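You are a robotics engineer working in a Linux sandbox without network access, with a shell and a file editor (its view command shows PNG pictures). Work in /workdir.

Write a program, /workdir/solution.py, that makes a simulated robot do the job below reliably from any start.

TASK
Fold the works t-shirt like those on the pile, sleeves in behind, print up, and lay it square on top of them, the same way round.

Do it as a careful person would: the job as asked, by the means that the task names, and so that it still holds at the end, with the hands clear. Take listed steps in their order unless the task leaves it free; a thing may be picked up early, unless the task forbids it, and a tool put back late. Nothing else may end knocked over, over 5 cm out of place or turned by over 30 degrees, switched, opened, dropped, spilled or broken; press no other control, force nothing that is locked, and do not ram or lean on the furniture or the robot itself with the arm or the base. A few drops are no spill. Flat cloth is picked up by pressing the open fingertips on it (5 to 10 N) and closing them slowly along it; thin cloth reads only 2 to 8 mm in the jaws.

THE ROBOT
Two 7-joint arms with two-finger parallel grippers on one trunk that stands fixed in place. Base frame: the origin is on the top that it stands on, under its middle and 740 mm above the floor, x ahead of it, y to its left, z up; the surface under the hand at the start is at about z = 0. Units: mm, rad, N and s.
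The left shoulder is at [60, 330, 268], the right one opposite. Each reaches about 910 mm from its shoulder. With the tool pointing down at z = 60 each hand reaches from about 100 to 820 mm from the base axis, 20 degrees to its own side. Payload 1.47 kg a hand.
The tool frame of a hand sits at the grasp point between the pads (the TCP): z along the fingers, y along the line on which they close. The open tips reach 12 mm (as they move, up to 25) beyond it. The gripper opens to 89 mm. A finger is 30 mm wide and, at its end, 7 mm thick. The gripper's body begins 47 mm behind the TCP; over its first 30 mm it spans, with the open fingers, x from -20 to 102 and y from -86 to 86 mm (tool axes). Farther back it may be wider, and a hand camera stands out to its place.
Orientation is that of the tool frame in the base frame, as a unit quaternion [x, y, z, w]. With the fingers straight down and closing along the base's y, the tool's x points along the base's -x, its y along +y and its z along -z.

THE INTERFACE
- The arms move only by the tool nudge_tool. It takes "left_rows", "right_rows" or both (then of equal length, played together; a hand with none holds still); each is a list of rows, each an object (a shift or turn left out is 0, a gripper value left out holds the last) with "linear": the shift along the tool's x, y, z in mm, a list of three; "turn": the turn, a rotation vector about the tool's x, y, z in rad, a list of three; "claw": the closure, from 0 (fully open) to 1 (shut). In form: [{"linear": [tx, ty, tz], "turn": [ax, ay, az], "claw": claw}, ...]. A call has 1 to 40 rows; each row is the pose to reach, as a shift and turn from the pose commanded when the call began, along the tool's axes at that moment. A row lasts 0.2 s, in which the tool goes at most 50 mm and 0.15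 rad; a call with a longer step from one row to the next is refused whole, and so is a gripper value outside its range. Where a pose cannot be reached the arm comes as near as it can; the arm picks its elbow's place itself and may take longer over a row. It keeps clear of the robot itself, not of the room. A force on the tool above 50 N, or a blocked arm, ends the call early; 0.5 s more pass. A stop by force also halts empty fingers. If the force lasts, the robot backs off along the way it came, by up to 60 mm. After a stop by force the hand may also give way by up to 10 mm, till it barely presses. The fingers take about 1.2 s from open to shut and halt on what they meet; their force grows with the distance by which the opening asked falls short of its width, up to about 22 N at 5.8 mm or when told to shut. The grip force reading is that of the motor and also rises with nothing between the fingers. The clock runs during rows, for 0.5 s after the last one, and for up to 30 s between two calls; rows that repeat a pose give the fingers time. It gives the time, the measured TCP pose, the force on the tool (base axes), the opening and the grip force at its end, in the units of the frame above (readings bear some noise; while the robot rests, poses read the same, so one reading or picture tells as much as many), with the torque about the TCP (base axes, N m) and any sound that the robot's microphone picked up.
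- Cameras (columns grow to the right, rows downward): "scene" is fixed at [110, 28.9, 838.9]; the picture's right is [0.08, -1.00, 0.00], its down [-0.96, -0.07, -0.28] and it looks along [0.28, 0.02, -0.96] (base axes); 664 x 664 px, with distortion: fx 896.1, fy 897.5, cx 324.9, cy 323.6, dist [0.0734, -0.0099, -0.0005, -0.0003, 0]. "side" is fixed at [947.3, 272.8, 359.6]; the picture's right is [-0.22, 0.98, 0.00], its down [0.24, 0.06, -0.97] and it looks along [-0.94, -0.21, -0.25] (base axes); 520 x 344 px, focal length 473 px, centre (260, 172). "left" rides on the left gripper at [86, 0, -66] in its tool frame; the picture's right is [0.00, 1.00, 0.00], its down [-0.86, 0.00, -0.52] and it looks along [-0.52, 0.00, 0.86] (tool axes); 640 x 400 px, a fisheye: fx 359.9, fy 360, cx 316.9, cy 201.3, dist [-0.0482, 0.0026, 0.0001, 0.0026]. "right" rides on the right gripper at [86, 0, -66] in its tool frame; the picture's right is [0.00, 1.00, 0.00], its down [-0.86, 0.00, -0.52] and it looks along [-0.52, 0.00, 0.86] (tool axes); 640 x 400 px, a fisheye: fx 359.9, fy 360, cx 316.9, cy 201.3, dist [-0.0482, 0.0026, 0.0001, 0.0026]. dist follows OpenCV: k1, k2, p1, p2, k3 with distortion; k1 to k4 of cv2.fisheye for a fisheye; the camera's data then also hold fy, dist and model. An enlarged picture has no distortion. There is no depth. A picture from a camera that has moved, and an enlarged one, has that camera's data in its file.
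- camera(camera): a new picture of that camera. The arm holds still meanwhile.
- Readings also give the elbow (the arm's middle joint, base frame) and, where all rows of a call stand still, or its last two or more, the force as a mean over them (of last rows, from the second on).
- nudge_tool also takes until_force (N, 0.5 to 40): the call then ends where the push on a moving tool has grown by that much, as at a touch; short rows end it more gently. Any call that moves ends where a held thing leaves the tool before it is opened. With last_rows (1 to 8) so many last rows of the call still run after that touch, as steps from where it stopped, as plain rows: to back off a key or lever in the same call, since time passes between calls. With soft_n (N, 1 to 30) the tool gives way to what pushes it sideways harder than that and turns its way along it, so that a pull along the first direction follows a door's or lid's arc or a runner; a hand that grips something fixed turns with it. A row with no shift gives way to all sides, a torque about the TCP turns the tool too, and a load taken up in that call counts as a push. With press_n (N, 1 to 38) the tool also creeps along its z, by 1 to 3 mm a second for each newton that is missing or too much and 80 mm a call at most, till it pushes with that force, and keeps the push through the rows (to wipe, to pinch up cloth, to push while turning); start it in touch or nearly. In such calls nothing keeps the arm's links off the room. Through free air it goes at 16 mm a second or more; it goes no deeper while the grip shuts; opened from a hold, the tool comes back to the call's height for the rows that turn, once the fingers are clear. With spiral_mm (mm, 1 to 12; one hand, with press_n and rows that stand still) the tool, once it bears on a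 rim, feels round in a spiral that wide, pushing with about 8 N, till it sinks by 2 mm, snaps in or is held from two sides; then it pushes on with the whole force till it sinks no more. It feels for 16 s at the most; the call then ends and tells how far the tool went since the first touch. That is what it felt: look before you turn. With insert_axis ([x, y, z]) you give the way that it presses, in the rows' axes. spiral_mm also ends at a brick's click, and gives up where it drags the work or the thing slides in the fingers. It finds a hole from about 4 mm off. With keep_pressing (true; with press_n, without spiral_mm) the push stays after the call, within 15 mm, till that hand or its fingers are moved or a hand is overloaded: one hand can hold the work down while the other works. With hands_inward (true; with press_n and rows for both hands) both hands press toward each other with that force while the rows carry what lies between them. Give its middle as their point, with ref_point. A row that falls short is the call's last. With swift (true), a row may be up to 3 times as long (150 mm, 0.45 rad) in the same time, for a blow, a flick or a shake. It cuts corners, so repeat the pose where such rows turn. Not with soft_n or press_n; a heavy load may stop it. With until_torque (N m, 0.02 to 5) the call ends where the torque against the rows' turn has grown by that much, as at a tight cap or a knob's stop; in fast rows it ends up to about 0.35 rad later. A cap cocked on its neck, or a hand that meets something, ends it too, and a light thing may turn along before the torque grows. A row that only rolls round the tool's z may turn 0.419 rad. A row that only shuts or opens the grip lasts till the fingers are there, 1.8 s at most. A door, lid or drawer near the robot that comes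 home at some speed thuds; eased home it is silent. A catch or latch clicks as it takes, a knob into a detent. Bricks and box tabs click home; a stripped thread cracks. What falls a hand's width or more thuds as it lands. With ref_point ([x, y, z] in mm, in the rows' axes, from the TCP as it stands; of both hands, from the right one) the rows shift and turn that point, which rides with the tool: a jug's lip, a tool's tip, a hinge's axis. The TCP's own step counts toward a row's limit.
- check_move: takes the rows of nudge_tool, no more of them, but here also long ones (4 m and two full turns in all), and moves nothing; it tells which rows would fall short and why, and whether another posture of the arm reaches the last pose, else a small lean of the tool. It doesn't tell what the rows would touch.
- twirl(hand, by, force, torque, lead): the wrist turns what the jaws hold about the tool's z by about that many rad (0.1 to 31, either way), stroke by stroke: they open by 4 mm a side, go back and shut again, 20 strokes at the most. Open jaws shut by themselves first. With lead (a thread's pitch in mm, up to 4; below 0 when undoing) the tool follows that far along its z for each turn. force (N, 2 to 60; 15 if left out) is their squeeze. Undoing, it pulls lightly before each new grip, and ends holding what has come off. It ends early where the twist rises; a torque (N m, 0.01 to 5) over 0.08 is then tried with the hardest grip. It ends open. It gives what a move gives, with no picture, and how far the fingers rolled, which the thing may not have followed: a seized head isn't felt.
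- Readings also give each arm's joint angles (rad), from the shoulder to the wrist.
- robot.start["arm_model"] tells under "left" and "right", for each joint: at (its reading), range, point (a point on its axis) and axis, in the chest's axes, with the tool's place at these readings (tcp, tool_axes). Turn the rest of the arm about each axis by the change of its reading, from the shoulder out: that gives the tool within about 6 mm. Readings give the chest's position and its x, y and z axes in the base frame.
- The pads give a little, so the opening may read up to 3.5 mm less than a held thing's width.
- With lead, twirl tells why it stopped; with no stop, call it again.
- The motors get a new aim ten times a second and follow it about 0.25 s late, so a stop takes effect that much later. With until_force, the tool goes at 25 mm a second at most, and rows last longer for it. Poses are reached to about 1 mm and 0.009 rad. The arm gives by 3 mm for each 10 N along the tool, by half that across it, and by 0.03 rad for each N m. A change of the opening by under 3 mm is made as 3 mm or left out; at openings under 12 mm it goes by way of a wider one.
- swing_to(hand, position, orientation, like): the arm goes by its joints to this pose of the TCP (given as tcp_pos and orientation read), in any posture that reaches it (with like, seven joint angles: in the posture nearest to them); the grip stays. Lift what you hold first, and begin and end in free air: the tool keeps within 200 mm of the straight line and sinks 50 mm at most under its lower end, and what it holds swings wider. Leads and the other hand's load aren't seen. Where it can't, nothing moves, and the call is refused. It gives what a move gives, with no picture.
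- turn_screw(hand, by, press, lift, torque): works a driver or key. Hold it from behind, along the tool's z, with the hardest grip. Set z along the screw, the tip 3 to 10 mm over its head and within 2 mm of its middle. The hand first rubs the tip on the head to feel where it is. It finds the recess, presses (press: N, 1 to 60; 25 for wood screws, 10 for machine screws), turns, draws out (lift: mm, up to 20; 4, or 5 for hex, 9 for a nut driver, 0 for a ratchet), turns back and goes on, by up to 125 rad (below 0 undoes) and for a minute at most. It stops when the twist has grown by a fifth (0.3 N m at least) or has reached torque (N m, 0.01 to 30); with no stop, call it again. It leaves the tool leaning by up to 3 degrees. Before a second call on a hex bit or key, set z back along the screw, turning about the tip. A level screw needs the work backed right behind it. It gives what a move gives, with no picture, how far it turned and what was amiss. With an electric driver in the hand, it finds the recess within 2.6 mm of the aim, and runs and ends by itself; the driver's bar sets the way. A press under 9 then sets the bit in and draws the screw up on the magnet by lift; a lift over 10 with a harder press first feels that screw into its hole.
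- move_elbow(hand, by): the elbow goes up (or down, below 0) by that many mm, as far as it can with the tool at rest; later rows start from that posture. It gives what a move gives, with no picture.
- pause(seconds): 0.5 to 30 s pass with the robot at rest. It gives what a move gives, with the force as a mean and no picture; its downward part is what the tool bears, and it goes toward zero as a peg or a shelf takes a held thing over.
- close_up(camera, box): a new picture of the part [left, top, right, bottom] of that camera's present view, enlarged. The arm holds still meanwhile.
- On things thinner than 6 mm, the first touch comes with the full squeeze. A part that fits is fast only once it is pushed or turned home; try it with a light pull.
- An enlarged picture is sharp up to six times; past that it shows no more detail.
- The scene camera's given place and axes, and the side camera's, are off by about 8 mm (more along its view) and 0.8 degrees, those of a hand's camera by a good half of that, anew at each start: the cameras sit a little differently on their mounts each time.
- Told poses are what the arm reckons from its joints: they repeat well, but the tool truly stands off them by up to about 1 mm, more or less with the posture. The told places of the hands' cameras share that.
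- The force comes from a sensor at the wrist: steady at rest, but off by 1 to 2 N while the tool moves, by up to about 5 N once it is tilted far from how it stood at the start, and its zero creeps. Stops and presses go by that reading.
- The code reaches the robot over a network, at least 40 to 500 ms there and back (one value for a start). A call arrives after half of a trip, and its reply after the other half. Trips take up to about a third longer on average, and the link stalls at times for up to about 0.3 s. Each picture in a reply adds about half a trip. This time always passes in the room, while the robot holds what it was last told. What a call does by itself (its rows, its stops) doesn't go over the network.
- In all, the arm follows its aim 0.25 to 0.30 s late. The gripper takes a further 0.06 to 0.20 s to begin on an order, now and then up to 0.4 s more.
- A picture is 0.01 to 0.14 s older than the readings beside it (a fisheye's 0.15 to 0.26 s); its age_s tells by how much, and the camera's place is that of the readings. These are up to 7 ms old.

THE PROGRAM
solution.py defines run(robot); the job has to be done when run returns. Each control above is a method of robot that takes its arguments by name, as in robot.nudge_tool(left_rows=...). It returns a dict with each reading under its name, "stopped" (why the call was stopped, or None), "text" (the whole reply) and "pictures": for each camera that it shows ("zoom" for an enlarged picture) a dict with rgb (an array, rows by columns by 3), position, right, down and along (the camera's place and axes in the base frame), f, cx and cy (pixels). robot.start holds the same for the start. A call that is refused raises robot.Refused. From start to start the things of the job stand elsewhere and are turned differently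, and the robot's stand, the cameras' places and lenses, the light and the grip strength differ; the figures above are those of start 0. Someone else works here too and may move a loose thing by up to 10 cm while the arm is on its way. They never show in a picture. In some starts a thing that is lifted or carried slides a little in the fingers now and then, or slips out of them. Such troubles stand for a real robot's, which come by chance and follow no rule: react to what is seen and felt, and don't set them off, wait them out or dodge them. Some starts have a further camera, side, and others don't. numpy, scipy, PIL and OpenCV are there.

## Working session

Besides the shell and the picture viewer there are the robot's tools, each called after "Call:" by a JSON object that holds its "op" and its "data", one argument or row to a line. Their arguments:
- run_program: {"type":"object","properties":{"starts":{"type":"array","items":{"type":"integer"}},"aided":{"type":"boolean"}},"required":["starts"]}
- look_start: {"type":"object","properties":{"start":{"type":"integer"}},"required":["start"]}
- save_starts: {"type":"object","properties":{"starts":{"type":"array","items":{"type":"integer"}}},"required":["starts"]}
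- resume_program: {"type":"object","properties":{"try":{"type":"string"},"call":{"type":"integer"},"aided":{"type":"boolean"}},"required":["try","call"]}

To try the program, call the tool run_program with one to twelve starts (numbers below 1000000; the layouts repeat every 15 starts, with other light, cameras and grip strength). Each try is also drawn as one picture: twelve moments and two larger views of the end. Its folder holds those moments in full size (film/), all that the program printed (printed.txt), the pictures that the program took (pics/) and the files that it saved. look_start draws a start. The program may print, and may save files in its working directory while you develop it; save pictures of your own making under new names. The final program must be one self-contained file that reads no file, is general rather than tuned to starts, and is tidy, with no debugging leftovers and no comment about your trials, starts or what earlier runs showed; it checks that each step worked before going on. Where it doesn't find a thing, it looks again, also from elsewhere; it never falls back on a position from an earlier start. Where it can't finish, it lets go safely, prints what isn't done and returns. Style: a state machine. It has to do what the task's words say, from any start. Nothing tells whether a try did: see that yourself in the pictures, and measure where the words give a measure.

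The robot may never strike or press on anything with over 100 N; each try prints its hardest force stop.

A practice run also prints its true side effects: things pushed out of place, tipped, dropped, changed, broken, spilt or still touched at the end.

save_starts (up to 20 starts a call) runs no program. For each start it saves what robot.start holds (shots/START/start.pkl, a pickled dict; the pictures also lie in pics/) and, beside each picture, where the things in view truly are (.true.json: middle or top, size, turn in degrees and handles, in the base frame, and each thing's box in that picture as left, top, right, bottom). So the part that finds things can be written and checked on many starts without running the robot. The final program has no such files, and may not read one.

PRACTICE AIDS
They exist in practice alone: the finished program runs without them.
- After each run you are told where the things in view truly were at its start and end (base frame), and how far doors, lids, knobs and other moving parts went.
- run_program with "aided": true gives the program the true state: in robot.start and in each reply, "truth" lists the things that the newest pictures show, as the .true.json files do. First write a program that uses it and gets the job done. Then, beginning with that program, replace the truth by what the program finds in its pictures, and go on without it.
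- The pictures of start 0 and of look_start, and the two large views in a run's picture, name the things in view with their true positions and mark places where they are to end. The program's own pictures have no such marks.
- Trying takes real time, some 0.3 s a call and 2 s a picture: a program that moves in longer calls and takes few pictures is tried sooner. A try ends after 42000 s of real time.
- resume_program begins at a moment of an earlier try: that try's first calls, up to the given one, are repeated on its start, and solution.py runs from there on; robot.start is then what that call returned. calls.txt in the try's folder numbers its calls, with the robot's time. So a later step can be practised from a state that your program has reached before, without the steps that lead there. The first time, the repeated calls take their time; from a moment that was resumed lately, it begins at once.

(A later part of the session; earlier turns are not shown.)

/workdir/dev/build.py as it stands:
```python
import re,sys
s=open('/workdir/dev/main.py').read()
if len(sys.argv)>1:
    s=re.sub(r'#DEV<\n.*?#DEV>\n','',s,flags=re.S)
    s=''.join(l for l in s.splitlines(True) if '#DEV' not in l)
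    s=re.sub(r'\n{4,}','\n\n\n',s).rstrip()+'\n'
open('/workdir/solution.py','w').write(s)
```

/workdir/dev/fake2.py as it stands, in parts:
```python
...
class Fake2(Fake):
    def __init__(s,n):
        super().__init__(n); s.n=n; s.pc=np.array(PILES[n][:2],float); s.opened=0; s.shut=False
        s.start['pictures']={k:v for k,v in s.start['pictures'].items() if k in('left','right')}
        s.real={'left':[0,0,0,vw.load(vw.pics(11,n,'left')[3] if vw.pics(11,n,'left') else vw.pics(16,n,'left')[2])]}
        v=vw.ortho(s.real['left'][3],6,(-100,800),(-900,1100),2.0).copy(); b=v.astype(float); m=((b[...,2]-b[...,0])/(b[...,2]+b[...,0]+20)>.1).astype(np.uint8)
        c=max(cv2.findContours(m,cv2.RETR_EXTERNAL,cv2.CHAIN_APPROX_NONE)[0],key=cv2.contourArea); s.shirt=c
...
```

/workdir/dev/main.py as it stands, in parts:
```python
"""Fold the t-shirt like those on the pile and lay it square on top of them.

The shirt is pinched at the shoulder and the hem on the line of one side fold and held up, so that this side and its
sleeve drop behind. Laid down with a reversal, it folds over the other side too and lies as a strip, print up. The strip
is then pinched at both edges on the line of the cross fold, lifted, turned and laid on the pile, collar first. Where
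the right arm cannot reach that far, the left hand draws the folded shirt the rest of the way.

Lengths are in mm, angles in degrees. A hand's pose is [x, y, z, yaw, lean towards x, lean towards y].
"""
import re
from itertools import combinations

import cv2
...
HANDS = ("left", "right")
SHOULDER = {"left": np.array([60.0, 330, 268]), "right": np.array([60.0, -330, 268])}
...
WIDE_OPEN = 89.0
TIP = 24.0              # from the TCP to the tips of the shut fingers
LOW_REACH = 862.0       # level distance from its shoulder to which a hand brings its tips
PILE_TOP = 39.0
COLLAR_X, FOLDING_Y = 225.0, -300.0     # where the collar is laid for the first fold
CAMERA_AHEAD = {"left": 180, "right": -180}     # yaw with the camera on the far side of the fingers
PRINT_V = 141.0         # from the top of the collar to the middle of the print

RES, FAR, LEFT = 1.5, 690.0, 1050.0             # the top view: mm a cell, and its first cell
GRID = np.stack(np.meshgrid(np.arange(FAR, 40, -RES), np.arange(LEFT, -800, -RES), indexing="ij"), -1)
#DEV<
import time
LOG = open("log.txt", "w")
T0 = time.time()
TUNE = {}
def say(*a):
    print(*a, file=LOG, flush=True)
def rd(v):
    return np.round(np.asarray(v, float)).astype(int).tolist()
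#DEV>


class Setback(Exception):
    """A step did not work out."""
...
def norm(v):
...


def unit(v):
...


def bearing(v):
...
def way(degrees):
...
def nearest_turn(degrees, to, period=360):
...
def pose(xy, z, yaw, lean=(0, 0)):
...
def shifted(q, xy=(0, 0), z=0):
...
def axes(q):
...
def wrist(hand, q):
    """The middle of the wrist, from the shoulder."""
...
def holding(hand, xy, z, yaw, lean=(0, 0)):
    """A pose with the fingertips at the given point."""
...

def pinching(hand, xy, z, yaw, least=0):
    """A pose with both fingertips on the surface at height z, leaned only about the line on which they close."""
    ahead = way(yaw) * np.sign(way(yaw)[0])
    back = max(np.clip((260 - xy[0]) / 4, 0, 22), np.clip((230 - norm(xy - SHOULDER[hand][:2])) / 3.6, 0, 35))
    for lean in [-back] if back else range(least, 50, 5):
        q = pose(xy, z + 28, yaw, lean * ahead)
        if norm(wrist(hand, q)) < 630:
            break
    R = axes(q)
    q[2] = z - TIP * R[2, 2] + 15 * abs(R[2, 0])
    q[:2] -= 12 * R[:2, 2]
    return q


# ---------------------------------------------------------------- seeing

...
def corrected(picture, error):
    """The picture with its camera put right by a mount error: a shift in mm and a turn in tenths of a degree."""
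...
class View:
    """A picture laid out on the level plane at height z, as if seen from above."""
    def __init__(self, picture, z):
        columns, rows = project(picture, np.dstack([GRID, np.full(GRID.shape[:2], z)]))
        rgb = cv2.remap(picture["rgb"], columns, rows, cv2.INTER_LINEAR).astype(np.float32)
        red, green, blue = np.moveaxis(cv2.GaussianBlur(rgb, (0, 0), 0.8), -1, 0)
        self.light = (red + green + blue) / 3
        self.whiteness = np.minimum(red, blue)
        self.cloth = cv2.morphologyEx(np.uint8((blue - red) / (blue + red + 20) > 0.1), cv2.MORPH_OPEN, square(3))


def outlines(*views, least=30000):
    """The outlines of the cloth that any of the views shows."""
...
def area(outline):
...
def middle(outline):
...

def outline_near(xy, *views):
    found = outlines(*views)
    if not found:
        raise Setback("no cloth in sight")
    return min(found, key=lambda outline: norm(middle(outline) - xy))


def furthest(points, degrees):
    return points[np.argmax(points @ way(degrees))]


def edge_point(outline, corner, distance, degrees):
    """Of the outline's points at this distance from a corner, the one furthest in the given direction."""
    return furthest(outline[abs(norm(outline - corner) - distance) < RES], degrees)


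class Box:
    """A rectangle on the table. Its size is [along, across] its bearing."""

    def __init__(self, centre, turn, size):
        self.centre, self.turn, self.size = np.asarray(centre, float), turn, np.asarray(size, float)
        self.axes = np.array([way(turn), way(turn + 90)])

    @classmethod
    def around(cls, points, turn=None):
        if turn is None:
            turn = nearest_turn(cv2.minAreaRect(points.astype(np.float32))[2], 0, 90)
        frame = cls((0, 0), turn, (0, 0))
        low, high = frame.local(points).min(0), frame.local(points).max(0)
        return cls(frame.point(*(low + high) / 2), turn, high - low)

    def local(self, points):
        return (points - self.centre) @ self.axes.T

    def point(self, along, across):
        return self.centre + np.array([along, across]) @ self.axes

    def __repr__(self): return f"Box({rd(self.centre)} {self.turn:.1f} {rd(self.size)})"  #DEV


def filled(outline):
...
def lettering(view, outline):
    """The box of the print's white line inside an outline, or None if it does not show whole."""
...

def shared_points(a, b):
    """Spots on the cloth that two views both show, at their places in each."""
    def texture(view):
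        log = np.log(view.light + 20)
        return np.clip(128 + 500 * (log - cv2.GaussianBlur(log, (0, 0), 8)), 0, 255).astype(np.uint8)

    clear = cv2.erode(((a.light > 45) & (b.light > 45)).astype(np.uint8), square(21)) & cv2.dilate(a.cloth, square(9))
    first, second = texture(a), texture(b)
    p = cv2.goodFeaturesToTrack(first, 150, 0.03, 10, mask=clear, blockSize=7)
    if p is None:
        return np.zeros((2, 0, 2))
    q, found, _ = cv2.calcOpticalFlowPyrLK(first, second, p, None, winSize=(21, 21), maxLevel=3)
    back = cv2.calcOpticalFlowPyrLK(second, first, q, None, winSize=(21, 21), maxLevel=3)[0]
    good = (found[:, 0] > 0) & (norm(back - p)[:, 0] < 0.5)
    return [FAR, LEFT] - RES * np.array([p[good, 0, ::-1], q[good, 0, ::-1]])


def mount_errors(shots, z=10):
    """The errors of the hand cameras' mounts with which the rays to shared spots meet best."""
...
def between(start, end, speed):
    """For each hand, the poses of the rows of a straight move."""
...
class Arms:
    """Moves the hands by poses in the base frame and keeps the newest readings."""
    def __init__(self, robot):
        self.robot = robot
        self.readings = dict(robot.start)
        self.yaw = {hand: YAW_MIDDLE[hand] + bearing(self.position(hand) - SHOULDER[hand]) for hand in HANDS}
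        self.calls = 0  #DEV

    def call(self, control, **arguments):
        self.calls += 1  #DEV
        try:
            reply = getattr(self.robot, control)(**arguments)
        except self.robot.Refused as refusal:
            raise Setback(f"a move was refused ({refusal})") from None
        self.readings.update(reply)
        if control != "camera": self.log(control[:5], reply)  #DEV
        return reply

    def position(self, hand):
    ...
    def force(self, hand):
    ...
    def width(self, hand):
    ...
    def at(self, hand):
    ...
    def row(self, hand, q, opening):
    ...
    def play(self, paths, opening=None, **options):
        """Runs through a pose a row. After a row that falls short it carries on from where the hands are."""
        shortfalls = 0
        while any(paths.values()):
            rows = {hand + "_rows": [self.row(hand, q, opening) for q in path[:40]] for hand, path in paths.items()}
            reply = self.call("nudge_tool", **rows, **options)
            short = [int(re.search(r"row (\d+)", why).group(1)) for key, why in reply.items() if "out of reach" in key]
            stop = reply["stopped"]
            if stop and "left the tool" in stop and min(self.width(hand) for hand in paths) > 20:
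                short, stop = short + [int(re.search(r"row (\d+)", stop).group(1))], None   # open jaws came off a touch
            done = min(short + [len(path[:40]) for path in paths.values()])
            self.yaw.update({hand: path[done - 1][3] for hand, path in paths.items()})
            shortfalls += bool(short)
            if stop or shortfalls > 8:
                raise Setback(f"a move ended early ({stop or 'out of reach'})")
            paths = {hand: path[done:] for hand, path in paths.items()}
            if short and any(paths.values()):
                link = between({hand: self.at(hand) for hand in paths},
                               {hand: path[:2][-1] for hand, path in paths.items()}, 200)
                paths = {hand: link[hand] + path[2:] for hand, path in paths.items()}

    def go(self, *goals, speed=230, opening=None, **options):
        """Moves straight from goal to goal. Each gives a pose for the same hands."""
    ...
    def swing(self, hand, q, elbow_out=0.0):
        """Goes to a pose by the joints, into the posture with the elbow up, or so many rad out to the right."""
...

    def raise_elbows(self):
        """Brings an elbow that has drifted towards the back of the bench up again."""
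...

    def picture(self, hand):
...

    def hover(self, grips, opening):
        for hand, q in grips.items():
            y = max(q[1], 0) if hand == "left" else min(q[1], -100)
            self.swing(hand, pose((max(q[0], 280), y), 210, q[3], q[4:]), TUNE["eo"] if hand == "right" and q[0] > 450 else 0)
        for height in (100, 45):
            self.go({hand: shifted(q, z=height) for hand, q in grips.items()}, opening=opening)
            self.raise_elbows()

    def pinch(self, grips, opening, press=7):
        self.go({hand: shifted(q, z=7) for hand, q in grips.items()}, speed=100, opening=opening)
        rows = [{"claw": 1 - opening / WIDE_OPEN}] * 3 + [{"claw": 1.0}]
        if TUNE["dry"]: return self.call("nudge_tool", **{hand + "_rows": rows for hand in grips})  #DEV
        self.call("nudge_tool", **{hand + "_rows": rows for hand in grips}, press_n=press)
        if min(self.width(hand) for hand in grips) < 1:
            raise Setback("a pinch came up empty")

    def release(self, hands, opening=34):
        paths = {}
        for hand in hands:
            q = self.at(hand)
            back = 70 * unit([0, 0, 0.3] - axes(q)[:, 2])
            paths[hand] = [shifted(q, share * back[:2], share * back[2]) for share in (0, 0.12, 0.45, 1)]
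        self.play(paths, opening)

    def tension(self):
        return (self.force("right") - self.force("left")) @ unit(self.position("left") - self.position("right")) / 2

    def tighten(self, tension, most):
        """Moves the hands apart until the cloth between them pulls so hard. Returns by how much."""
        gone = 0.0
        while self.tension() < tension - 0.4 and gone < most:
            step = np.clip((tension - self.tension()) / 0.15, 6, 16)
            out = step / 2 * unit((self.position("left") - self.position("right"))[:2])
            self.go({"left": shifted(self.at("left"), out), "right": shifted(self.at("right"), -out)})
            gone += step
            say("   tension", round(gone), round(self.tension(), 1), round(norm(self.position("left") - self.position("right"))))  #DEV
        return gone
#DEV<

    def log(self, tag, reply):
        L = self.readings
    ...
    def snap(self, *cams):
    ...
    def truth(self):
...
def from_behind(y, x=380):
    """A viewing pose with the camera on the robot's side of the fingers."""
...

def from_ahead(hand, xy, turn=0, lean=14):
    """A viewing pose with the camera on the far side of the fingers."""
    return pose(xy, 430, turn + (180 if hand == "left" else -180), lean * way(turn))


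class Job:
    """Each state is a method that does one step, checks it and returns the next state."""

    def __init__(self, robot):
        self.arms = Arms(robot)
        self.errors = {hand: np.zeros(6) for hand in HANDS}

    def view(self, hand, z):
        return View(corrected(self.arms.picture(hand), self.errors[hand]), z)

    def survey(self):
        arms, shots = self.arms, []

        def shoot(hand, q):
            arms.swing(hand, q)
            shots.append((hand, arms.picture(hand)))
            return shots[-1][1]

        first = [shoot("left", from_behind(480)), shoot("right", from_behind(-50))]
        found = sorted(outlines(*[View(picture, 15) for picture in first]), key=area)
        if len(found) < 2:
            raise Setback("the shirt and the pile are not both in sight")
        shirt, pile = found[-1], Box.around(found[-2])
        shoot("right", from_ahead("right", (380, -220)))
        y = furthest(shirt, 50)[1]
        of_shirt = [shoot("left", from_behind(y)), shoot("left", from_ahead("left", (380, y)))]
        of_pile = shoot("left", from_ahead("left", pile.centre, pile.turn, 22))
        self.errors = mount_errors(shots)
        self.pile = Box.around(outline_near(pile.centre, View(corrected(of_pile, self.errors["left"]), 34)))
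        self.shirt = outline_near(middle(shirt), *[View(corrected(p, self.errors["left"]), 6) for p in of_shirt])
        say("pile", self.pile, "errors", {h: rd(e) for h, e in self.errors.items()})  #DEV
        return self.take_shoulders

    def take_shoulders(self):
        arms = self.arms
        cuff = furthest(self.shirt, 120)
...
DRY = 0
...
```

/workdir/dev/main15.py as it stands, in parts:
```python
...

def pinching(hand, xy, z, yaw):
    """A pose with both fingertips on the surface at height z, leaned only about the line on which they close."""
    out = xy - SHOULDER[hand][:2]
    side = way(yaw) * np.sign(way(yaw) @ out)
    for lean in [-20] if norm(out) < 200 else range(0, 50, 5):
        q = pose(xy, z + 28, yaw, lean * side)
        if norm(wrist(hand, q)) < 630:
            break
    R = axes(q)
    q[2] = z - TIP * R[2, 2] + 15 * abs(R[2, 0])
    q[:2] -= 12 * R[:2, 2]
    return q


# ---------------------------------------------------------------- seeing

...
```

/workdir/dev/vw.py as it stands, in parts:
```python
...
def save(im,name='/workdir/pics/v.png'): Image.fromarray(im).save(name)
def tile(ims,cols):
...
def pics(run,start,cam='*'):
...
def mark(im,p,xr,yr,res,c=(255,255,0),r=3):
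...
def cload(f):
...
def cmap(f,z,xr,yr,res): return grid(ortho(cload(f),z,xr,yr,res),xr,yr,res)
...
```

```bash
cd /workdir/dev; cp main.py main19.py
python3 - <<'E'
s=open('main.py').read()
def rep(a,b):
    global s
    assert s.count(a)==1,(s.count(a),a)
    s=s.replace(a,b)
def cut(a,b,new):
    global s
    i=s.index(a); j=s.index(b,i); s=s[:i]+new+s[j:]
cut('"""Fold the','import re','''"""Fold the t-shirt like those on the pile and lay it square on top of them.

The shirt is held up taut by both shoulders, so that it hangs out flat, and is laid down with a reversal that leaves its
lower half underneath. It is then pinched on the line of the left side fold and lifted, so that this side and its sleeve
drop behind, and is laid on the pile with a second reversal that leaves the right side underneath. The right arm does
not reach the pile's place, so the left hand slides the pile in for this and back afterwards.

Lengths are in mm, angles in degrees. A hand's pose is [x, y, z, yaw, lean towards x, lean towards y].
On the shirt, v runs from the top of the collar to the hem and u from its middle to the robot's left.
"""
''')
cut('LOW_REACH','RES, FAR','''CAMERA_AHEAD = {"left": 180, "right": -180}     # yaw with the camera on the far side of the fingers

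SHIRT_LENGTH = 672.0
PRINT_V = 141.0                     # the middle of the print's white line
CUFF_TO_MIDDLE = 316.0              # from the left cuff's upper corner to the collar, as the shirt lies
SHOULDER_GRIP = 162.0               # from the collar to each shoulder's grip, as the shirt lies
SHOULDER_V, TAUT_SPAN = 58.0, 385.0
FOLDED = np.array([362.0, 286.0])   # length and width of a folded shirt
PILE_TOP, FOLDED_TOP = 39.0, 56.0
TOLERANCE = 25.0

COLLAR_AT = np.array([225.0, -300.0])           # where the collar is laid in the first fold
PILE_AT, PILE_TURN = np.array([395.0, 130.0]), -9.0     # where both arms work well over the pile
MOST_SETBACKS = 4

''')
rep('TUNE = {}\n','TUNE = {}\nDRY = 0\n')
rep('''        self.whiteness = np.minimum(red, blue)
''','''        self.whiteness = np.minimum(red, blue)
        self.below_camera = picture["position"][:2]
''')
cut('def outline_near(','def furthest(','''def outline_near(xy, *views):
    return min(outlines(*views), key=lambda outline: norm(middle(outline) - xy), default=None)


''')
cut('def edge_point(','class Box:','''def shoulder_edges(outline):
    """The points of the shirt's near edge at which its shoulders are taken, or None if it has no such edge."""
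    from_cuff = norm(outline - furthest(outline, 120))
    if from_cuff.max() < CUFF_TO_MIDDLE + 2 * SHOULDER_GRIP:
        return None
    left, collar, right = [furthest(outline[abs(from_cuff - CUFF_TO_MIDDLE - offset) < RES], 185)
                           for offset in (-SHOULDER_GRIP, 0, SHOULDER_GRIP)]
    straight = norm(collar - (left + right) / 2) < 45 and abs(bearing(left - right) - 90) < 35
    return {"left": left, "right": right} if straight else None


''')
rep('''    def __repr__(self)''','''    def outline(self):
        return np.array([self.point(*self.size * corner / 2) for corner in ((1, 1), (1, -1), (-1, -1), (-1, 1))])

    def __repr__(self)''')
rep('''def shared_points(''','''def displaced(view, outline):
    """Whether a close view shows bare table just inside an outline, or cloth just outside it."""
    shape = filled(outline)
    depth = RES * (cv2.distanceTransform(shape, cv2.DIST_L2, 3) - cv2.distanceTransform(1 - shape, cv2.DIST_L2, 3))
    cloth = view.cloth > 0
    if not cloth.any():
        return True
    bare = ~cloth & (view.light > np.median(view.light[cloth])) & (depth > 12) & (depth < 42)
    stray = cloth & (norm(GRID - view.below_camera) < 150) & (depth < -15) & (depth > -60)
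    say("   displaced", round(bare.sum() * RES ** 2), round(stray.sum() * RES ** 2)); return False  #DEV
    return (bare | stray).sum() * RES ** 2 > 1500


def shared_points(''')
rep('''        self.calls = 0  #DEV
''','''        self.trail = None   # while the hands hold the shirt, the poses that they have gone through
        self.calls = 0  #DEV
''')
rep('if control != "camera": self.log','if control not in ("camera", "check_move"): self.log')
rep('''            shortfalls += bool(short)
''','''            if self.trail is not None:
                self.trail += [{hand: path[k] for hand, path in paths.items()} for k in range(done)]
            shortfalls += bool(short)
''')
cut('            short = [int(re.search','            self.yaw.update','''            ends = [why for key, why in reply.items() if "out of reach" in key]
            stop = reply["stopped"]
            if stop and "left the tool" in stop and self.trail is None:     # open jaws came off a touch
                ends, stop = ends + [stop], None
            short = [int(row) for why in ends + [stop or ""] for row in re.findall(r"row (\\d+)", why)[:1]]
            done = min(short + [len(path[:40]) for path in paths.values()])
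''')
rep('''    def raise_elbows(self):''','''    def reaches(self, hand, q):
        path = between({hand: self.at(hand)}, {hand: q}, 230)[hand]
        rows = [self.row(hand, step, None) for step in path]
        return "fall short" not in self.call("check_move", **{hand + "_rows": rows})["text"]

    def raise_elbows(self):''')
cut('    def hover(self','#DEV<\n\n    def log','''    def hover(self, grips, opening):
        """Brings the hands over their grips. A right elbow that reaches far goes out, to leave the left arm room."""
        for hand, q in grips.items():
            y = max(q[1], 0) if hand == "left" else min(q[1], -100)
            self.swing(hand, pose((max(q[0], 280), y), 210, q[3], q[4:]), float(hand == "right" and q[0] > 450))
        self.go({hand: shifted(q, z=100) for hand, q in grips.items()}, opening=opening)
        self.raise_elbows()

    def pinch(self, grips, opening, press):
        self.go({hand: shifted(q, z=45) for hand, q in grips.items()})
        self.raise_elbows()
        self.go({hand: shifted(q, z=7) for hand, q in grips.items()}, speed=100)
        rows = [{"claw": 1 - opening / WIDE_OPEN}] * 3 + [{"claw": 1.0}]
        if DRY: self.trail = []; return self.call("nudge_tool", **{hand + "_rows": rows for hand in grips})  #DEV
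        self.call("nudge_tool", **{hand + "_rows": rows for hand in grips}, press_n=press)
        self.trail = [{hand: shifted(q, z=5) for hand, q in grips.items()}]
        self.check_hold()

    def check_hold(self):
        for hand in HANDS:
            if DRY: return  #DEV
            if self.width(hand) < 1:
                raise Setback(f"the {hand} hand holds no cloth")

    def carry(self, *goals, speed):
        self.go(*goals, speed=speed)
        self.check_hold()

    def tighten(self, tension, most):
        """Moves the hands apart until the cloth between them pulls so hard. Returns by how much."""
        gone = 0.0
        while gone < most:
            if DRY: return 20  #DEV
            apart = unit(self.position("left") - self.position("right"))
            missing = tension - (self.force("right") - self.force("left")) @ apart / 2
            say("   tension", round(gone), round(tension - missing, 1), round(norm(self.position("left") - self.position("right"))))  #DEV
            if missing < 0.4:
                break
            step = np.clip(missing / 0.15, 6, 16)
            self.carry({hand: shifted(self.at(hand), side * step / 2 * apart[:2]) for hand, side in zip(HANDS, (1, -1))},
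                       speed=100)
            gone += step
        return gone

    def release(self):
        """Opens both hands and draws them off the cloth."""
        self.trail, paths = None, {}
        for hand in HANDS:
            q = self.at(hand)
            back = 70 * unit([0, 0, 0.3] - axes(q)[:, 2])
            paths[hand] = [shifted(q, share * back[:2], share * back[2]) for share in (0, 0.12, 0.45, 1)]
        self.play(paths, 45)

    def let_go(self):
        """Takes the shirt back the way it came, sets it down and lifts the hands clear."""
        if self.trail is not None:
            with suppress(Setback):
                self.go(*self.trail[::-1])
            with suppress(Setback):
                self.release()
        for hand in HANDS:
            with suppress(Setback):
                q = self.at(hand)
                if q[2] < 200:
                    self.go({hand: shifted(q, (40, 0), 200 - q[2])}, opening=WIDE_OPEN)
''')
rep('import re\n','import re\nfrom contextlib import suppress\n')
i=s.index('def from_ahead(')
s=s[:i]+'''def from_ahead(hand, xy, turn=0, lean=14):
    """A viewing pose with the camera on the far side of the fingers."""
    return pose(xy, 430, turn + CAMERA_AHEAD[hand], lean * way(turn))


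class Job:
    """Each state is a method that does one step, checks it and returns the next state."""

    def __init__(self, robot):
        self.arms = Arms(robot)
        self.errors = {hand: np.zeros(6) for hand in HANDS}
        self.shirt = None       # the shirt's outline
        self.half = None        # the box of the folded shirt's top face, as it lies after the first fold
        self.side_v = None      # where each hand takes the line of the side fold
        self.pile = None
        self.home = None        # the pile's own place, while it is away from there
        self.setbacks = 0
        self.undone = ["the shirt is not folded and on the pile"]

    def view(self, hand, z):
        return View(corrected(self.arms.picture(hand), self.errors[hand]), z)

    def find(self, name, hand, box, z, measure):
        """Looks down on a box, and from other places if need be, until measure finds something in the view."""
        for offset in ((45, 0), (70, 90), (70, -90), (-20, 0)):
            self.arms.swing(hand, from_ahead(hand, box.point(*offset), box.turn, 22))
            found = measure(self.view(hand, z))
            if found is not None:
                return found
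        raise Setback(f"{name} is not in sight")

    def find_pile(self, beyond_y=-np.inf):
        def measure(view):
            view.cloth[GRID[..., 1] < beyond_y] = 0
            boxes = [Box.around(outline) for outline in outlines(view)]
            boxes = [box for box in boxes if all(abs(box.size - FOLDED) < 35)]
            return min(boxes, key=lambda box: norm(box.centre - self.pile.centre), default=None)

        self.pile = self.find("the pile", "left", self.pile, PILE_TOP - 5, measure)
        self.arms.truth()  #DEV
        say("pile", self.pile)  #DEV

    def find_stack(self):
        """The box round the pile with the shirt on it, and the box of the print on top (None if that is hidden)."""
        def measure(view):
            outline = outline_near(self.pile.centre, view)
            return None if outline is None else (Box.around(outline), lettering(view, outline))

        stack, letters = self.find("the pile", "left", self.pile, FOLDED_TOP, measure)
        self.arms.snap("side")  #DEV
        say("packet", stack, "print", letters, letters and rd(self.pile.local(letters.centre)))  #DEV
        return stack, letters

    def check_place(self, name, hands, outline, z):
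        if any([displaced(self.view(hand, z), outline) for hand in hands]):
            raise Setback(f"{name} has been moved")

    def push_pile(self, goal):
        """Slides the pile sideways into a box, with both open fingertips against its lowest shirt."""
        arms, pile = self.arms, self.pile
        shift, turn = goal.centre - pile.centre, goal.turn - pile.turn
        along, across = Box((0, 0), pile.turn + turn / 2, (0, 0)).local(shift)
        side = np.sign(across)
        touch = np.clip(-along / abs(across), -0.4, 0.4) * pile.size[1] / 2    # so that the push aims at the middle
        lean = 8 if side > 0 else 0     # keeps the fingers off the shirt on top

        def beside(share, gap=0, z=0):
            box = Box(pile.centre + share * shift, pile.turn + share * turn, pile.size)
            xy = box.point(touch, -side * (pile.size[1] / 2 + 15 + 0.2 * lean + gap))
            return {"left": pose(xy, 14.5 + 0.24 * lean + z, box.turn + 180 - 90 * side, lean * side * box.axes[1])}

        arms.swing("left", beside(0, 40, 150)["left"])
        self.check_place("the pile", ["left"], pile.outline(), PILE_TOP / 2)
        self.home = self.home or pile
        arms.go(beside(0, 40, 60), beside(0, 25), opening=WIDE_OPEN)
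        arms.go(beside(0), beside(0.5), beside(1), speed=110)
        self.pile = goal
        arms.go(beside(1, 30, 10), beside(1, 40, 150))

    # The states, in their order.

    def survey(self):
        """Finds the shirt and the pile, and how the hand cameras sit on their mounts."""
        arms, shots = self.arms, []

        def shoot(hand, q):
            arms.swing(hand, q)
            shots.append((hand, arms.picture(hand)))
            return shots[-1][1]

        shoot("left", from_behind(480))
        for hand, y in (("right", -50), ("left", 700), ("right", -350), ("left", 250)):
            shoot(hand, from_behind(y))
            found = sorted(outlines(*[View(picture, 15) for _, picture in shots]), key=area)
            if len(found) > 1:
                break
        else:
            raise Setback("the shirt and the pile are not both in sight")
        shirt, self.pile = found[-1], Box.around(found[-2])
        shoot("right", from_ahead("right", (380, -220)))
        y = furthest(shirt, 50)[1]
        of_shirt = [shoot("left", from_behind(y)), shoot("left", from_ahead("left", (380, y)))]
        shoot("left", from_ahead("left", self.pile.centre, self.pile.turn, 22))
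        self.errors = mount_errors(shots)
        self.shirt = outline_near(middle(shirt), *[View(corrected(p, self.errors["left"]), 6) for p in of_shirt])
        if self.shirt is None:
            raise Setback("the shirt is no longer in sight")
        say("pile", self.pile, "errors", {h: rd(e) for h, e in self.errors.items()})  #DEV
        return self.take_shoulders

    def take_shoulders(self):
        arms, opening = self.arms, 50
        edge = shoulder_edges(self.shirt)
        if edge is None:
            raise Setback("the shirt's shoulders do not show")
        turn = bearing(edge["left"] - edge["right"]) - 90
        say("grips", rd(turn), rd(edge["left"]), rd(edge["right"]))  #DEV

        def grip(hand, depth):
            if DRY: return pinching(hand, edge[hand] + depth * way(turn), DRY, turn + CAMERA_AHEAD[hand])  #DEV
            return pinching(hand, edge[hand] + depth * way(turn), 0, turn + CAMERA_AHEAD[hand])

        arms.hover({hand: grip(hand, 16) for hand in HANDS}, opening)
        self.check_place("the shirt", HANDS, self.shirt, 6)
        grips = {}
        for hand in HANDS:      # as near to the edge as the arm's own base allows
            depth = next((d for d in range(TUNE["deep"], 40, 4) if arms.reaches(hand, grip(hand, d - 2))), None)
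            if depth is None:
                raise Setback(f"the {hand} hand does not reach its shoulder of the shirt")
            grips[hand] = grip(hand, depth)
            say("   depth", depth)  #DEV
        arms.pinch(grips, opening, 7)
        return self.fold_across

    def fold_across(self):
        """Hangs the shirt out, lays its lower half down away from the robot and its upper half back over that."""
        arms, span = self.arms, TAUT_SPAN - 40
        hang = SHIRT_LENGTH - SHOULDER_V
        start = {hand: arms.at(hand) for hand in HANDS}
        aside = (start["left"][1] + start["right"][1]) / 2 - COLLAR_AT[1]

        def spread(v, z, lean=-30, share=0.0):
            x, y = COLLAR_AT + (v, share * aside)
            z += DRY  #DEV
            return {hand: holding(hand, (x, y + side * span / 2), z, CAMERA_AHEAD[hand], (lean, 0))
                    for hand, side in zip(HANDS, (1, -1))}

        arms.carry({hand: shifted(q, (30, 0), 70) for hand, q in start.items()}, spread(75, 300, share=0.8),
                   spread(65, 540, share=0.5), spread(45, hang + 35, share=0.25), spread(25, hang + 35), speed=230)
        span += arms.tighten(3, 90)
        arms.truth()  #DEV
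        fold, h = FOLDED[0], TUNE["h1"]
        arms.carry(spread(45, hang - 20), spread(fold + 48, h), spread(fold - 17, h - 10), spread(fold - 122, h - 105),
                   spread(SHOULDER_V + 75, 135, -22), spread(SHOULDER_V + 16, 65, -22), speed=190)
        # The last of the way is straight down, or the collar, which hangs ahead of the hands, would be tucked under.
        arms.carry(spread(SHOULDER_V + 16, 14, -22), spread(SHOULDER_V - TUNE["pull"], 12, -22), speed=100)
        arms.release()
        arms.go({"left": pose((380, 150), 260, 180), "right": pose((400, COLLAR_AT[1] - 150), 260, -180)}, opening=WIDE_OPEN)
        return self.measure_half

    def measure_half(self):
        """Checks the first fold and finds, from the print and the folded edge, where the side folds belong."""
        def measure(view):
            outline = outline_near(expected.centre, view)
            letters = None if outline is None else lettering(view, outline)
            return None if letters is None else (outline, letters)

        expected = Box(COLLAR_AT + (FOLDED[0] / 2, 0), 0, FOLDED)
#DEV<
        if DRY:
            self.arms.swing("right", from_ahead("right", expected.point(45, 0), 0, 22))
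            self.half, self.side_v, self.shirt = expected, {"left": 84, "right": 336}, Box(expected.centre, 0, (362, 500)).outline()
            return self.fetch_pile
#DEV>
        self.shirt, letters = self.find("the print", "right", expected, 10, measure)
        self.arms.truth()  #DEV
        v, u = (letters.local(self.shirt) + (PRINT_V, 0)).T
        on_fold = (abs(u) < FOLDED[1] / 2) & (v > PRINT_V + 100)
        if on_fold.sum() < 100:
            raise Setback("the first fold came out far too short")
        skew, length = np.polyfit(u[on_fold], v[on_fold], 1)
        say("half", letters, "skew", round(np.degrees(skew), 1), "length", round(length), "collar", round(v[abs(u) < 100].min()), "sides", rd([u.min(), u.max()]))  #DEV
        if abs(length - FOLDED[0]) > 2 * TOLERANCE or abs(skew) > 0.25:
            raise Setback("the first fold came out askew or at the wrong length")
        frame = Box(letters.centre, letters.turn - np.degrees(skew) / 2, letters.size)
        self.half = Box(frame.point(length / 2 - PRINT_V, 0), frame.turn, (length, FOLDED[1]))
        v, u = (self.half.local(self.shirt) + (length / 2, 0)).T
        hem = max(2 * length + 10 - SHIRT_LENGTH, SHOULDER_V - 3)
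        self.side_v = {"left": hem + TUNE["hem"], "right": v[abs(u - FOLDED[1] / 2) < 15].max() - 26}
        return self.fetch_pile

    def fetch_pile(self):
        """Slides the pile in beside the shirt."""
        shirt_y = self.shirt[:, 1].max()
        self.find_pile(shirt_y + 15)
        pile = self.pile
        turn = pile.turn + np.clip(PILE_TURN - pile.turn, -18, 18)
        y = max(PILE_AT[1], shirt_y + 165 + 130 * abs(way(turn)[1]))
        if pile.centre[1] > y + 30:
            sideways = (pile.turn + turn) / 2 - 90
            slant = np.clip(nearest_turn(bearing([PILE_AT[0], y] - pile.centre) - sideways, 0), -20, 20)
            heading = way(sideways + slant)
            goal = Box(pile.centre + heading * (y - pile.centre[1]) / heading[1], turn, pile.size)
            say("goal", goal, round(slant))  #DEV
            if DRY: self.pile = goal; return self.take_side  #DEV
            self.push_pile(goal)
            self.find_pile(shirt_y + 15)
            if norm(self.pile.centre - goal.centre) > 50:
                raise Setback("the pile did not slide along")
        return self.take_side

    def take_side(self):
        """Pinches all layers on the line of the left side fold, at the hem and at the first fold."""
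        arms, half, opening = self.arms, self.half, TUNE["open2"]
        grips = {hand: pinching(hand, half.point(self.side_v[hand] - half.size[0] / 2, TUNE["u"]), 3, half.turn + CAMERA_AHEAD[hand])
                 for hand in HANDS}
        grips = {hand: shifted(q, z=DRY) for hand, q in grips.items()}  #DEV
        say("side grips", rd(list(self.side_v.values())))  #DEV
        arms.hover(grips, opening)
        self.check_place("the shirt", HANDS, self.shirt, 8)
        arms.pinch(grips, opening, TUNE["press"])
        return self.lay_on_pile

    def lay_on_pile(self):
        """Lifts the shirt, lays its right side on the pile going right and its middle back over that."""
        arms, half = self.arms, self.half
        target = Box(self.pile.point(-8, 0), self.pile.turn, half.size)
        v = {"left": self.side_v["left"] - 3, "right": self.side_v["right"] + 3}
        edge, h, ridge = FOLDED[1] / 2, TUNE["h"], TUNE["open2"] / 2 - 3

        def pair(box, u, z, *leans):
            return {hand: holding(hand, box.point(v[hand] - half.size[0] / 2, u), z, box.turn + CAMERA_AHEAD[hand], lean * box.axes[1])
                    for hand, lean in zip(HANDS, leans)}

        def over_pile(u, height, left=-25, right=0):
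            if DRY: height += 21  #DEV
            return pair(target, u, PILE_TOP + height, left, right)

        arms.carry(pair(half, edge, 70 + DRY, 0, 0), pair(half, edge + 10, 230, -20, 0), pair(half, edge + 60, 420, -20, 0),
                   pair(half, edge + 150, 550, -20, 0), over_pile(90, 505), speed=200)
        arms.snap("side")  #DEV
        arms.carry(over_pile(75, 455), over_pile(5, 345), over_pile(50 - edge, h + 8), over_pile(-60 - edge, h + 3), speed=170)
        end = -TUNE["lean3"]
        arms.carry(over_pile(-edge, h - 3), over_pile(92 - edge, h - 80), over_pile(184 - edge, h - 172, end, end / 2),
                   over_pile(edge - ridge, 24, end, end), speed=160)
        arms.release()
        arms.go({"left": shifted(arms.at("left"), (40, 40), 70), "right": shifted(arms.at("right"), (0, -60), 90)}, opening=WIDE_OPEN)
        arms.swing("right", pose((420, -480), 300, -180))
        if DRY: return None  #DEV
        return self.inspect

    def inspect(self):
        """Checks that the print is on top and that the shirt keeps within the pile's edges."""
        stack, letters = self.find_stack()
        self.undone = []
        if letters is None:
            self.undone.append("the print does not lie flat on top")
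        elif abs(self.pile.local(letters.centre)[1]) > TOLERANCE or abs(letters.turn - self.pile.turn) > 10:
            self.undone.append("the shirt does not lie square on the pile")
        if np.any(abs(self.pile.local(stack.outline())) > FOLDED / 2 + TOLERANCE):
            self.undone.append("the shirt sticks out over the pile")
        return self.return_pile

    def return_pile(self):
        """Slides the pile back to its place, and looks whether it has arrived."""
        if self.home and abs(self.home.local(self.pile.centre)[1]) > 15:
            self.push_pile(self.home)
            return self.relocate_pile
        return self.finish

    def relocate_pile(self):
        stack = self.find_stack()[0]
        self.pile = Box(stack.centre, stack.turn, self.pile.size)
        if self.home and abs(self.home.local(self.pile.centre)[1]) > 15 and self.setbacks < MOST_SETBACKS:
            self.setbacks += 1
            return self.return_pile
        return self.finish

    def finish(self):
        if self.home and norm(self.home.centre - self.pile.centre) > 2 * TOLERANCE:
            self.undone.append("the pile is not back in its place")
        print("Not done: " + "; ".join(self.undone) if self.undone else "Done: the shirt lies folded on the pile.")

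    def recover(self, state, setback):
        """Lets go safely. Returns the state from which to try again, or the one that tidies up."""
        print(f"In {state.__name__}: {setback}.")
        say("SETBACK", setback)  #DEV
        self.arms.snap("side", "scene")  #DEV
        self.arms.let_go()
        self.setbacks += 1
        tidying = state in (self.inspect, self.return_pile, self.relocate_pile)
        if self.setbacks >= MOST_SETBACKS or state == self.measure_half:
            return self.finish if tidying or not self.home else self.relocate_pile
        if tidying:
            return self.relocate_pile
        return self.measure_half if self.half else self.survey


def run(robot):
    job = Job(robot)
#DEV<
    TUNE.update(deep=6, h1=316, pull=5, hem=22, open2=66, press=9, u=136, h=268, lean3=15)
    t = [t for t in robot.start.get("truth", []) if "own_corners" in t]
    if t:
        variant = VARIANTS.get(LAYOUTS.index((int(t[0]["centre"][0]), int(t[0]["centre"][1]))), {})
        TUNE.update(variant); globals().update({k: v for k, v in variant.items() if k.isupper()})
        say(variant)
#DEV>
    state = job.survey
    while state:
        say("==", state.__name__)  #DEV
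        try:
            state = state()
        except Setback as setback:
            state = job.recover(state, setback)
#DEV<
LAYOUTS = [(329,128),(327,36),(319,43),(308,-146),(333,86),(345,77),(343,70),(320,-158),(348,75),(325,-90),(342,-59),(326,44),(309,-99),(317,69),(332,46)]
WIDE = dict(SHOULDER_GRIP=177, SHOULDER_V=64, TAUT_SPAN=420)
VARIANTS = {0: {}, 1: dict(pull=15), 2: dict(WIDE), 3: dict(WIDE, pull=15), 4: {}, 5: dict(pull=15, lean3=30), 7: dict(WIDE, lean3=30), 8: dict(open2=60, press=8, u=138),
  9: dict(deep=10, pull=25), 11: dict(WIDE, pull=15, open2=74, u=132), 12: dict(pull=15, h=276), 14: dict(hem=14)}
#DEV>
'''
cut('def pinching(','# ---------------------------------------------------------------- seeing','''def pinching(hand, xy, z, yaw):
    """A pose with both fingertips on the surface at height z, leaned only about the line on which they close."""
    ahead = way(yaw) * np.sign(way(yaw)[0])
    back = max(np.clip((260 - xy[0]) / 4, 0, 22), np.clip((230 - norm(xy - SHOULDER[hand][:2])) / 3.6, 0, 35))
    for lean in [-back] if back else range(0, 50, 5):
        q = pose(xy, z + 28, yaw, lean * ahead)
        if norm(wrist(hand, q)) < 630:
            break
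    R = axes(q)
    q[2] = z - TIP * R[2, 2] + 15 * abs(R[2, 0])
    q[:2] -= 12 * R[:2, 2]
    return q


''')
open('main.py','w').write(s)
E
cat > dry.sh <<'E'
#!/bin/bash
cd /workdir/dev; sed -i "s/^DRY = 0/DRY = ${D:-1}/" main.py; python3 build.py; OMP_NUM_THREADS=1 python3 fake3.py "$@" | grep -v survey; sed -i 's/^DRY = .*/DRY = 0/' main.py; python3 build.py
E
chmod +x dry.sh; sed -i "s/vw.pics(11,n,'left')\[3\] if vw.pics(11,n,'left') else vw.pics(16,n,'left')\[2\]/[p for r in (11,16,17,20) for p in [vw.pics(r,n,'left')+vw.pics(r,n+30,'left')] if p][0][3 if vw.pics(11,n,'left') else 2]/" fake2.py; ./dry.sh 0 1 2 3 5 7 8 9 12 14
```

```text
== 0 ['goal Box([395, 135] -9.0 [335, 263]) 8']
== 1 ['goal Box([395, 135] -9.0 [334, 265]) 17']
== 2 ['goal Box([395, 135] -9.0 [336, 266]) 9']
== 3 ['goal Box([395, 135] -9.0 [335, 265]) 5']
== 5 ['goal Box([395, 135] -9.0 [336, 265]) 9']
== 7 ["SETBACK the shirt's shoulders do not show", "SETBACK the shirt's shoulders do not show", "SETBACK the shirt's shoulders do not show", "SETBACK the shirt's shoulders do not show"]
== 8 ['goal Box([395, 135] -9.0 [333, 262]) 16']
== 9 ['goal Box([395, 135] -9.0 [336, 265]) 11']
== 12 ['goal Box([395, 135] -9.0 [333, 261]) 10']
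== 14 ['goal Box([395, 130] 2.2 [333, 263]) -10']
```

```bash
cd /workdir/dev; cat > /tmp/a.py <<'E'
from vw import *
import os; os.chdir('/tmp')
import main as M
ims=[]
for run,S in ((19,[15,16,17,18,20,21,22,23,24,25,28,29]),(18,[7,12])):
  for s in S:
    f=pics(run,s,'left')[2:4]
    o=max(M.outlines(*[M.View(cload(p),6) for p in f]),key=M.area)
    fc=M.norm(o-M.furthest(o,120))
    l,c,r=[M.furthest(o[abs(fc-316-k)<1.5],185) for k in (-162,0,162)]
    print(s,round(fc.max()),round(M.norm(c-(l+r)/2)),round(M.bearing(l-r)-90),M.shoulder_edges(o) is not None, round(M.area(o)))
    if s in (22,18):
        im=cmap(f[0],6,(50,700),(-600,300),1.5)
        for p in o: mark(im,p,(50,700),(-600,300),1.5,r=0)
        for p in (l,c,r): mark(im,p,(50,700),(-600,300),1.5)
        ims.append(im)
save(tile(ims,2))
E
./py /tmp/a.py
```

```text
15 690 22 0 True 194862
16 686 23 3 True 195011
17 698 22 -2 True 198839
18 674 23 7 True 188148
20 690 21 2 True 193780
21 692 23 4 True 194952
22 686 24 11 True 194661
23 692 23 1 True 193608
24 687 20 -1 True 193714
25 684 27 2 True 193023
28 692 20 -3 True 196912
29 695 23 5 True 199578
7 690 22 11 True 195585
12 686 25 8 True 195950
```

View /workdir/pics/v.png

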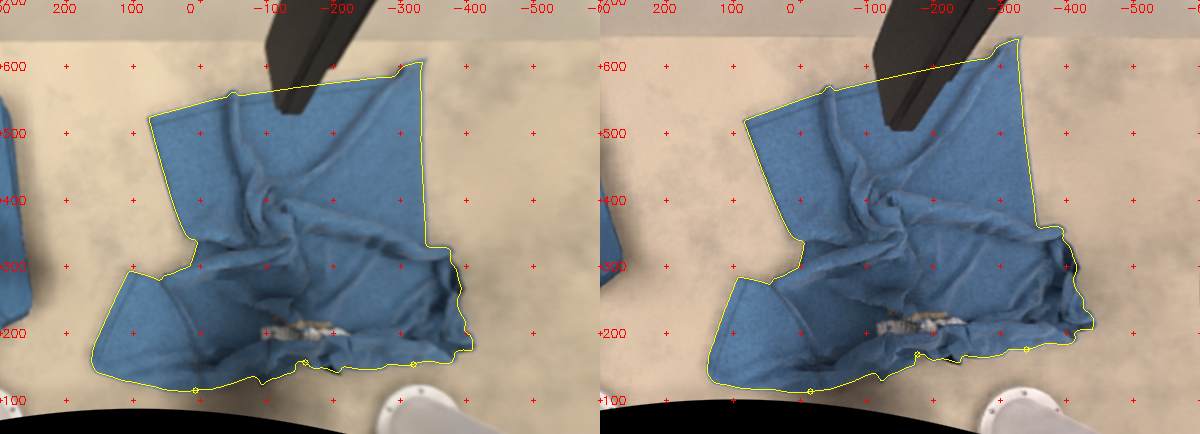

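```bash
cd /workdir/dev; sed -i 's/CUFF_TO_MIDDLE + 2 \* SHOULDER_GRIP:/CUFF_TO_MIDDLE + SHOULDER_GRIP + 50:/' main.py; ./dry.sh 7 3; grep -n "^DRY" ../solution.py
```

```text
== 7 ['goal Box([395, 130] -1.0 [334, 264]) -11']
  lay_on_pile#29 {lelbow: -120}
  lay_on_pile#30 {lelbow: -111}
== 3 ['goal Box([395, 135] -9.0 [335, 265]) 5']
48:DRY = 0
```

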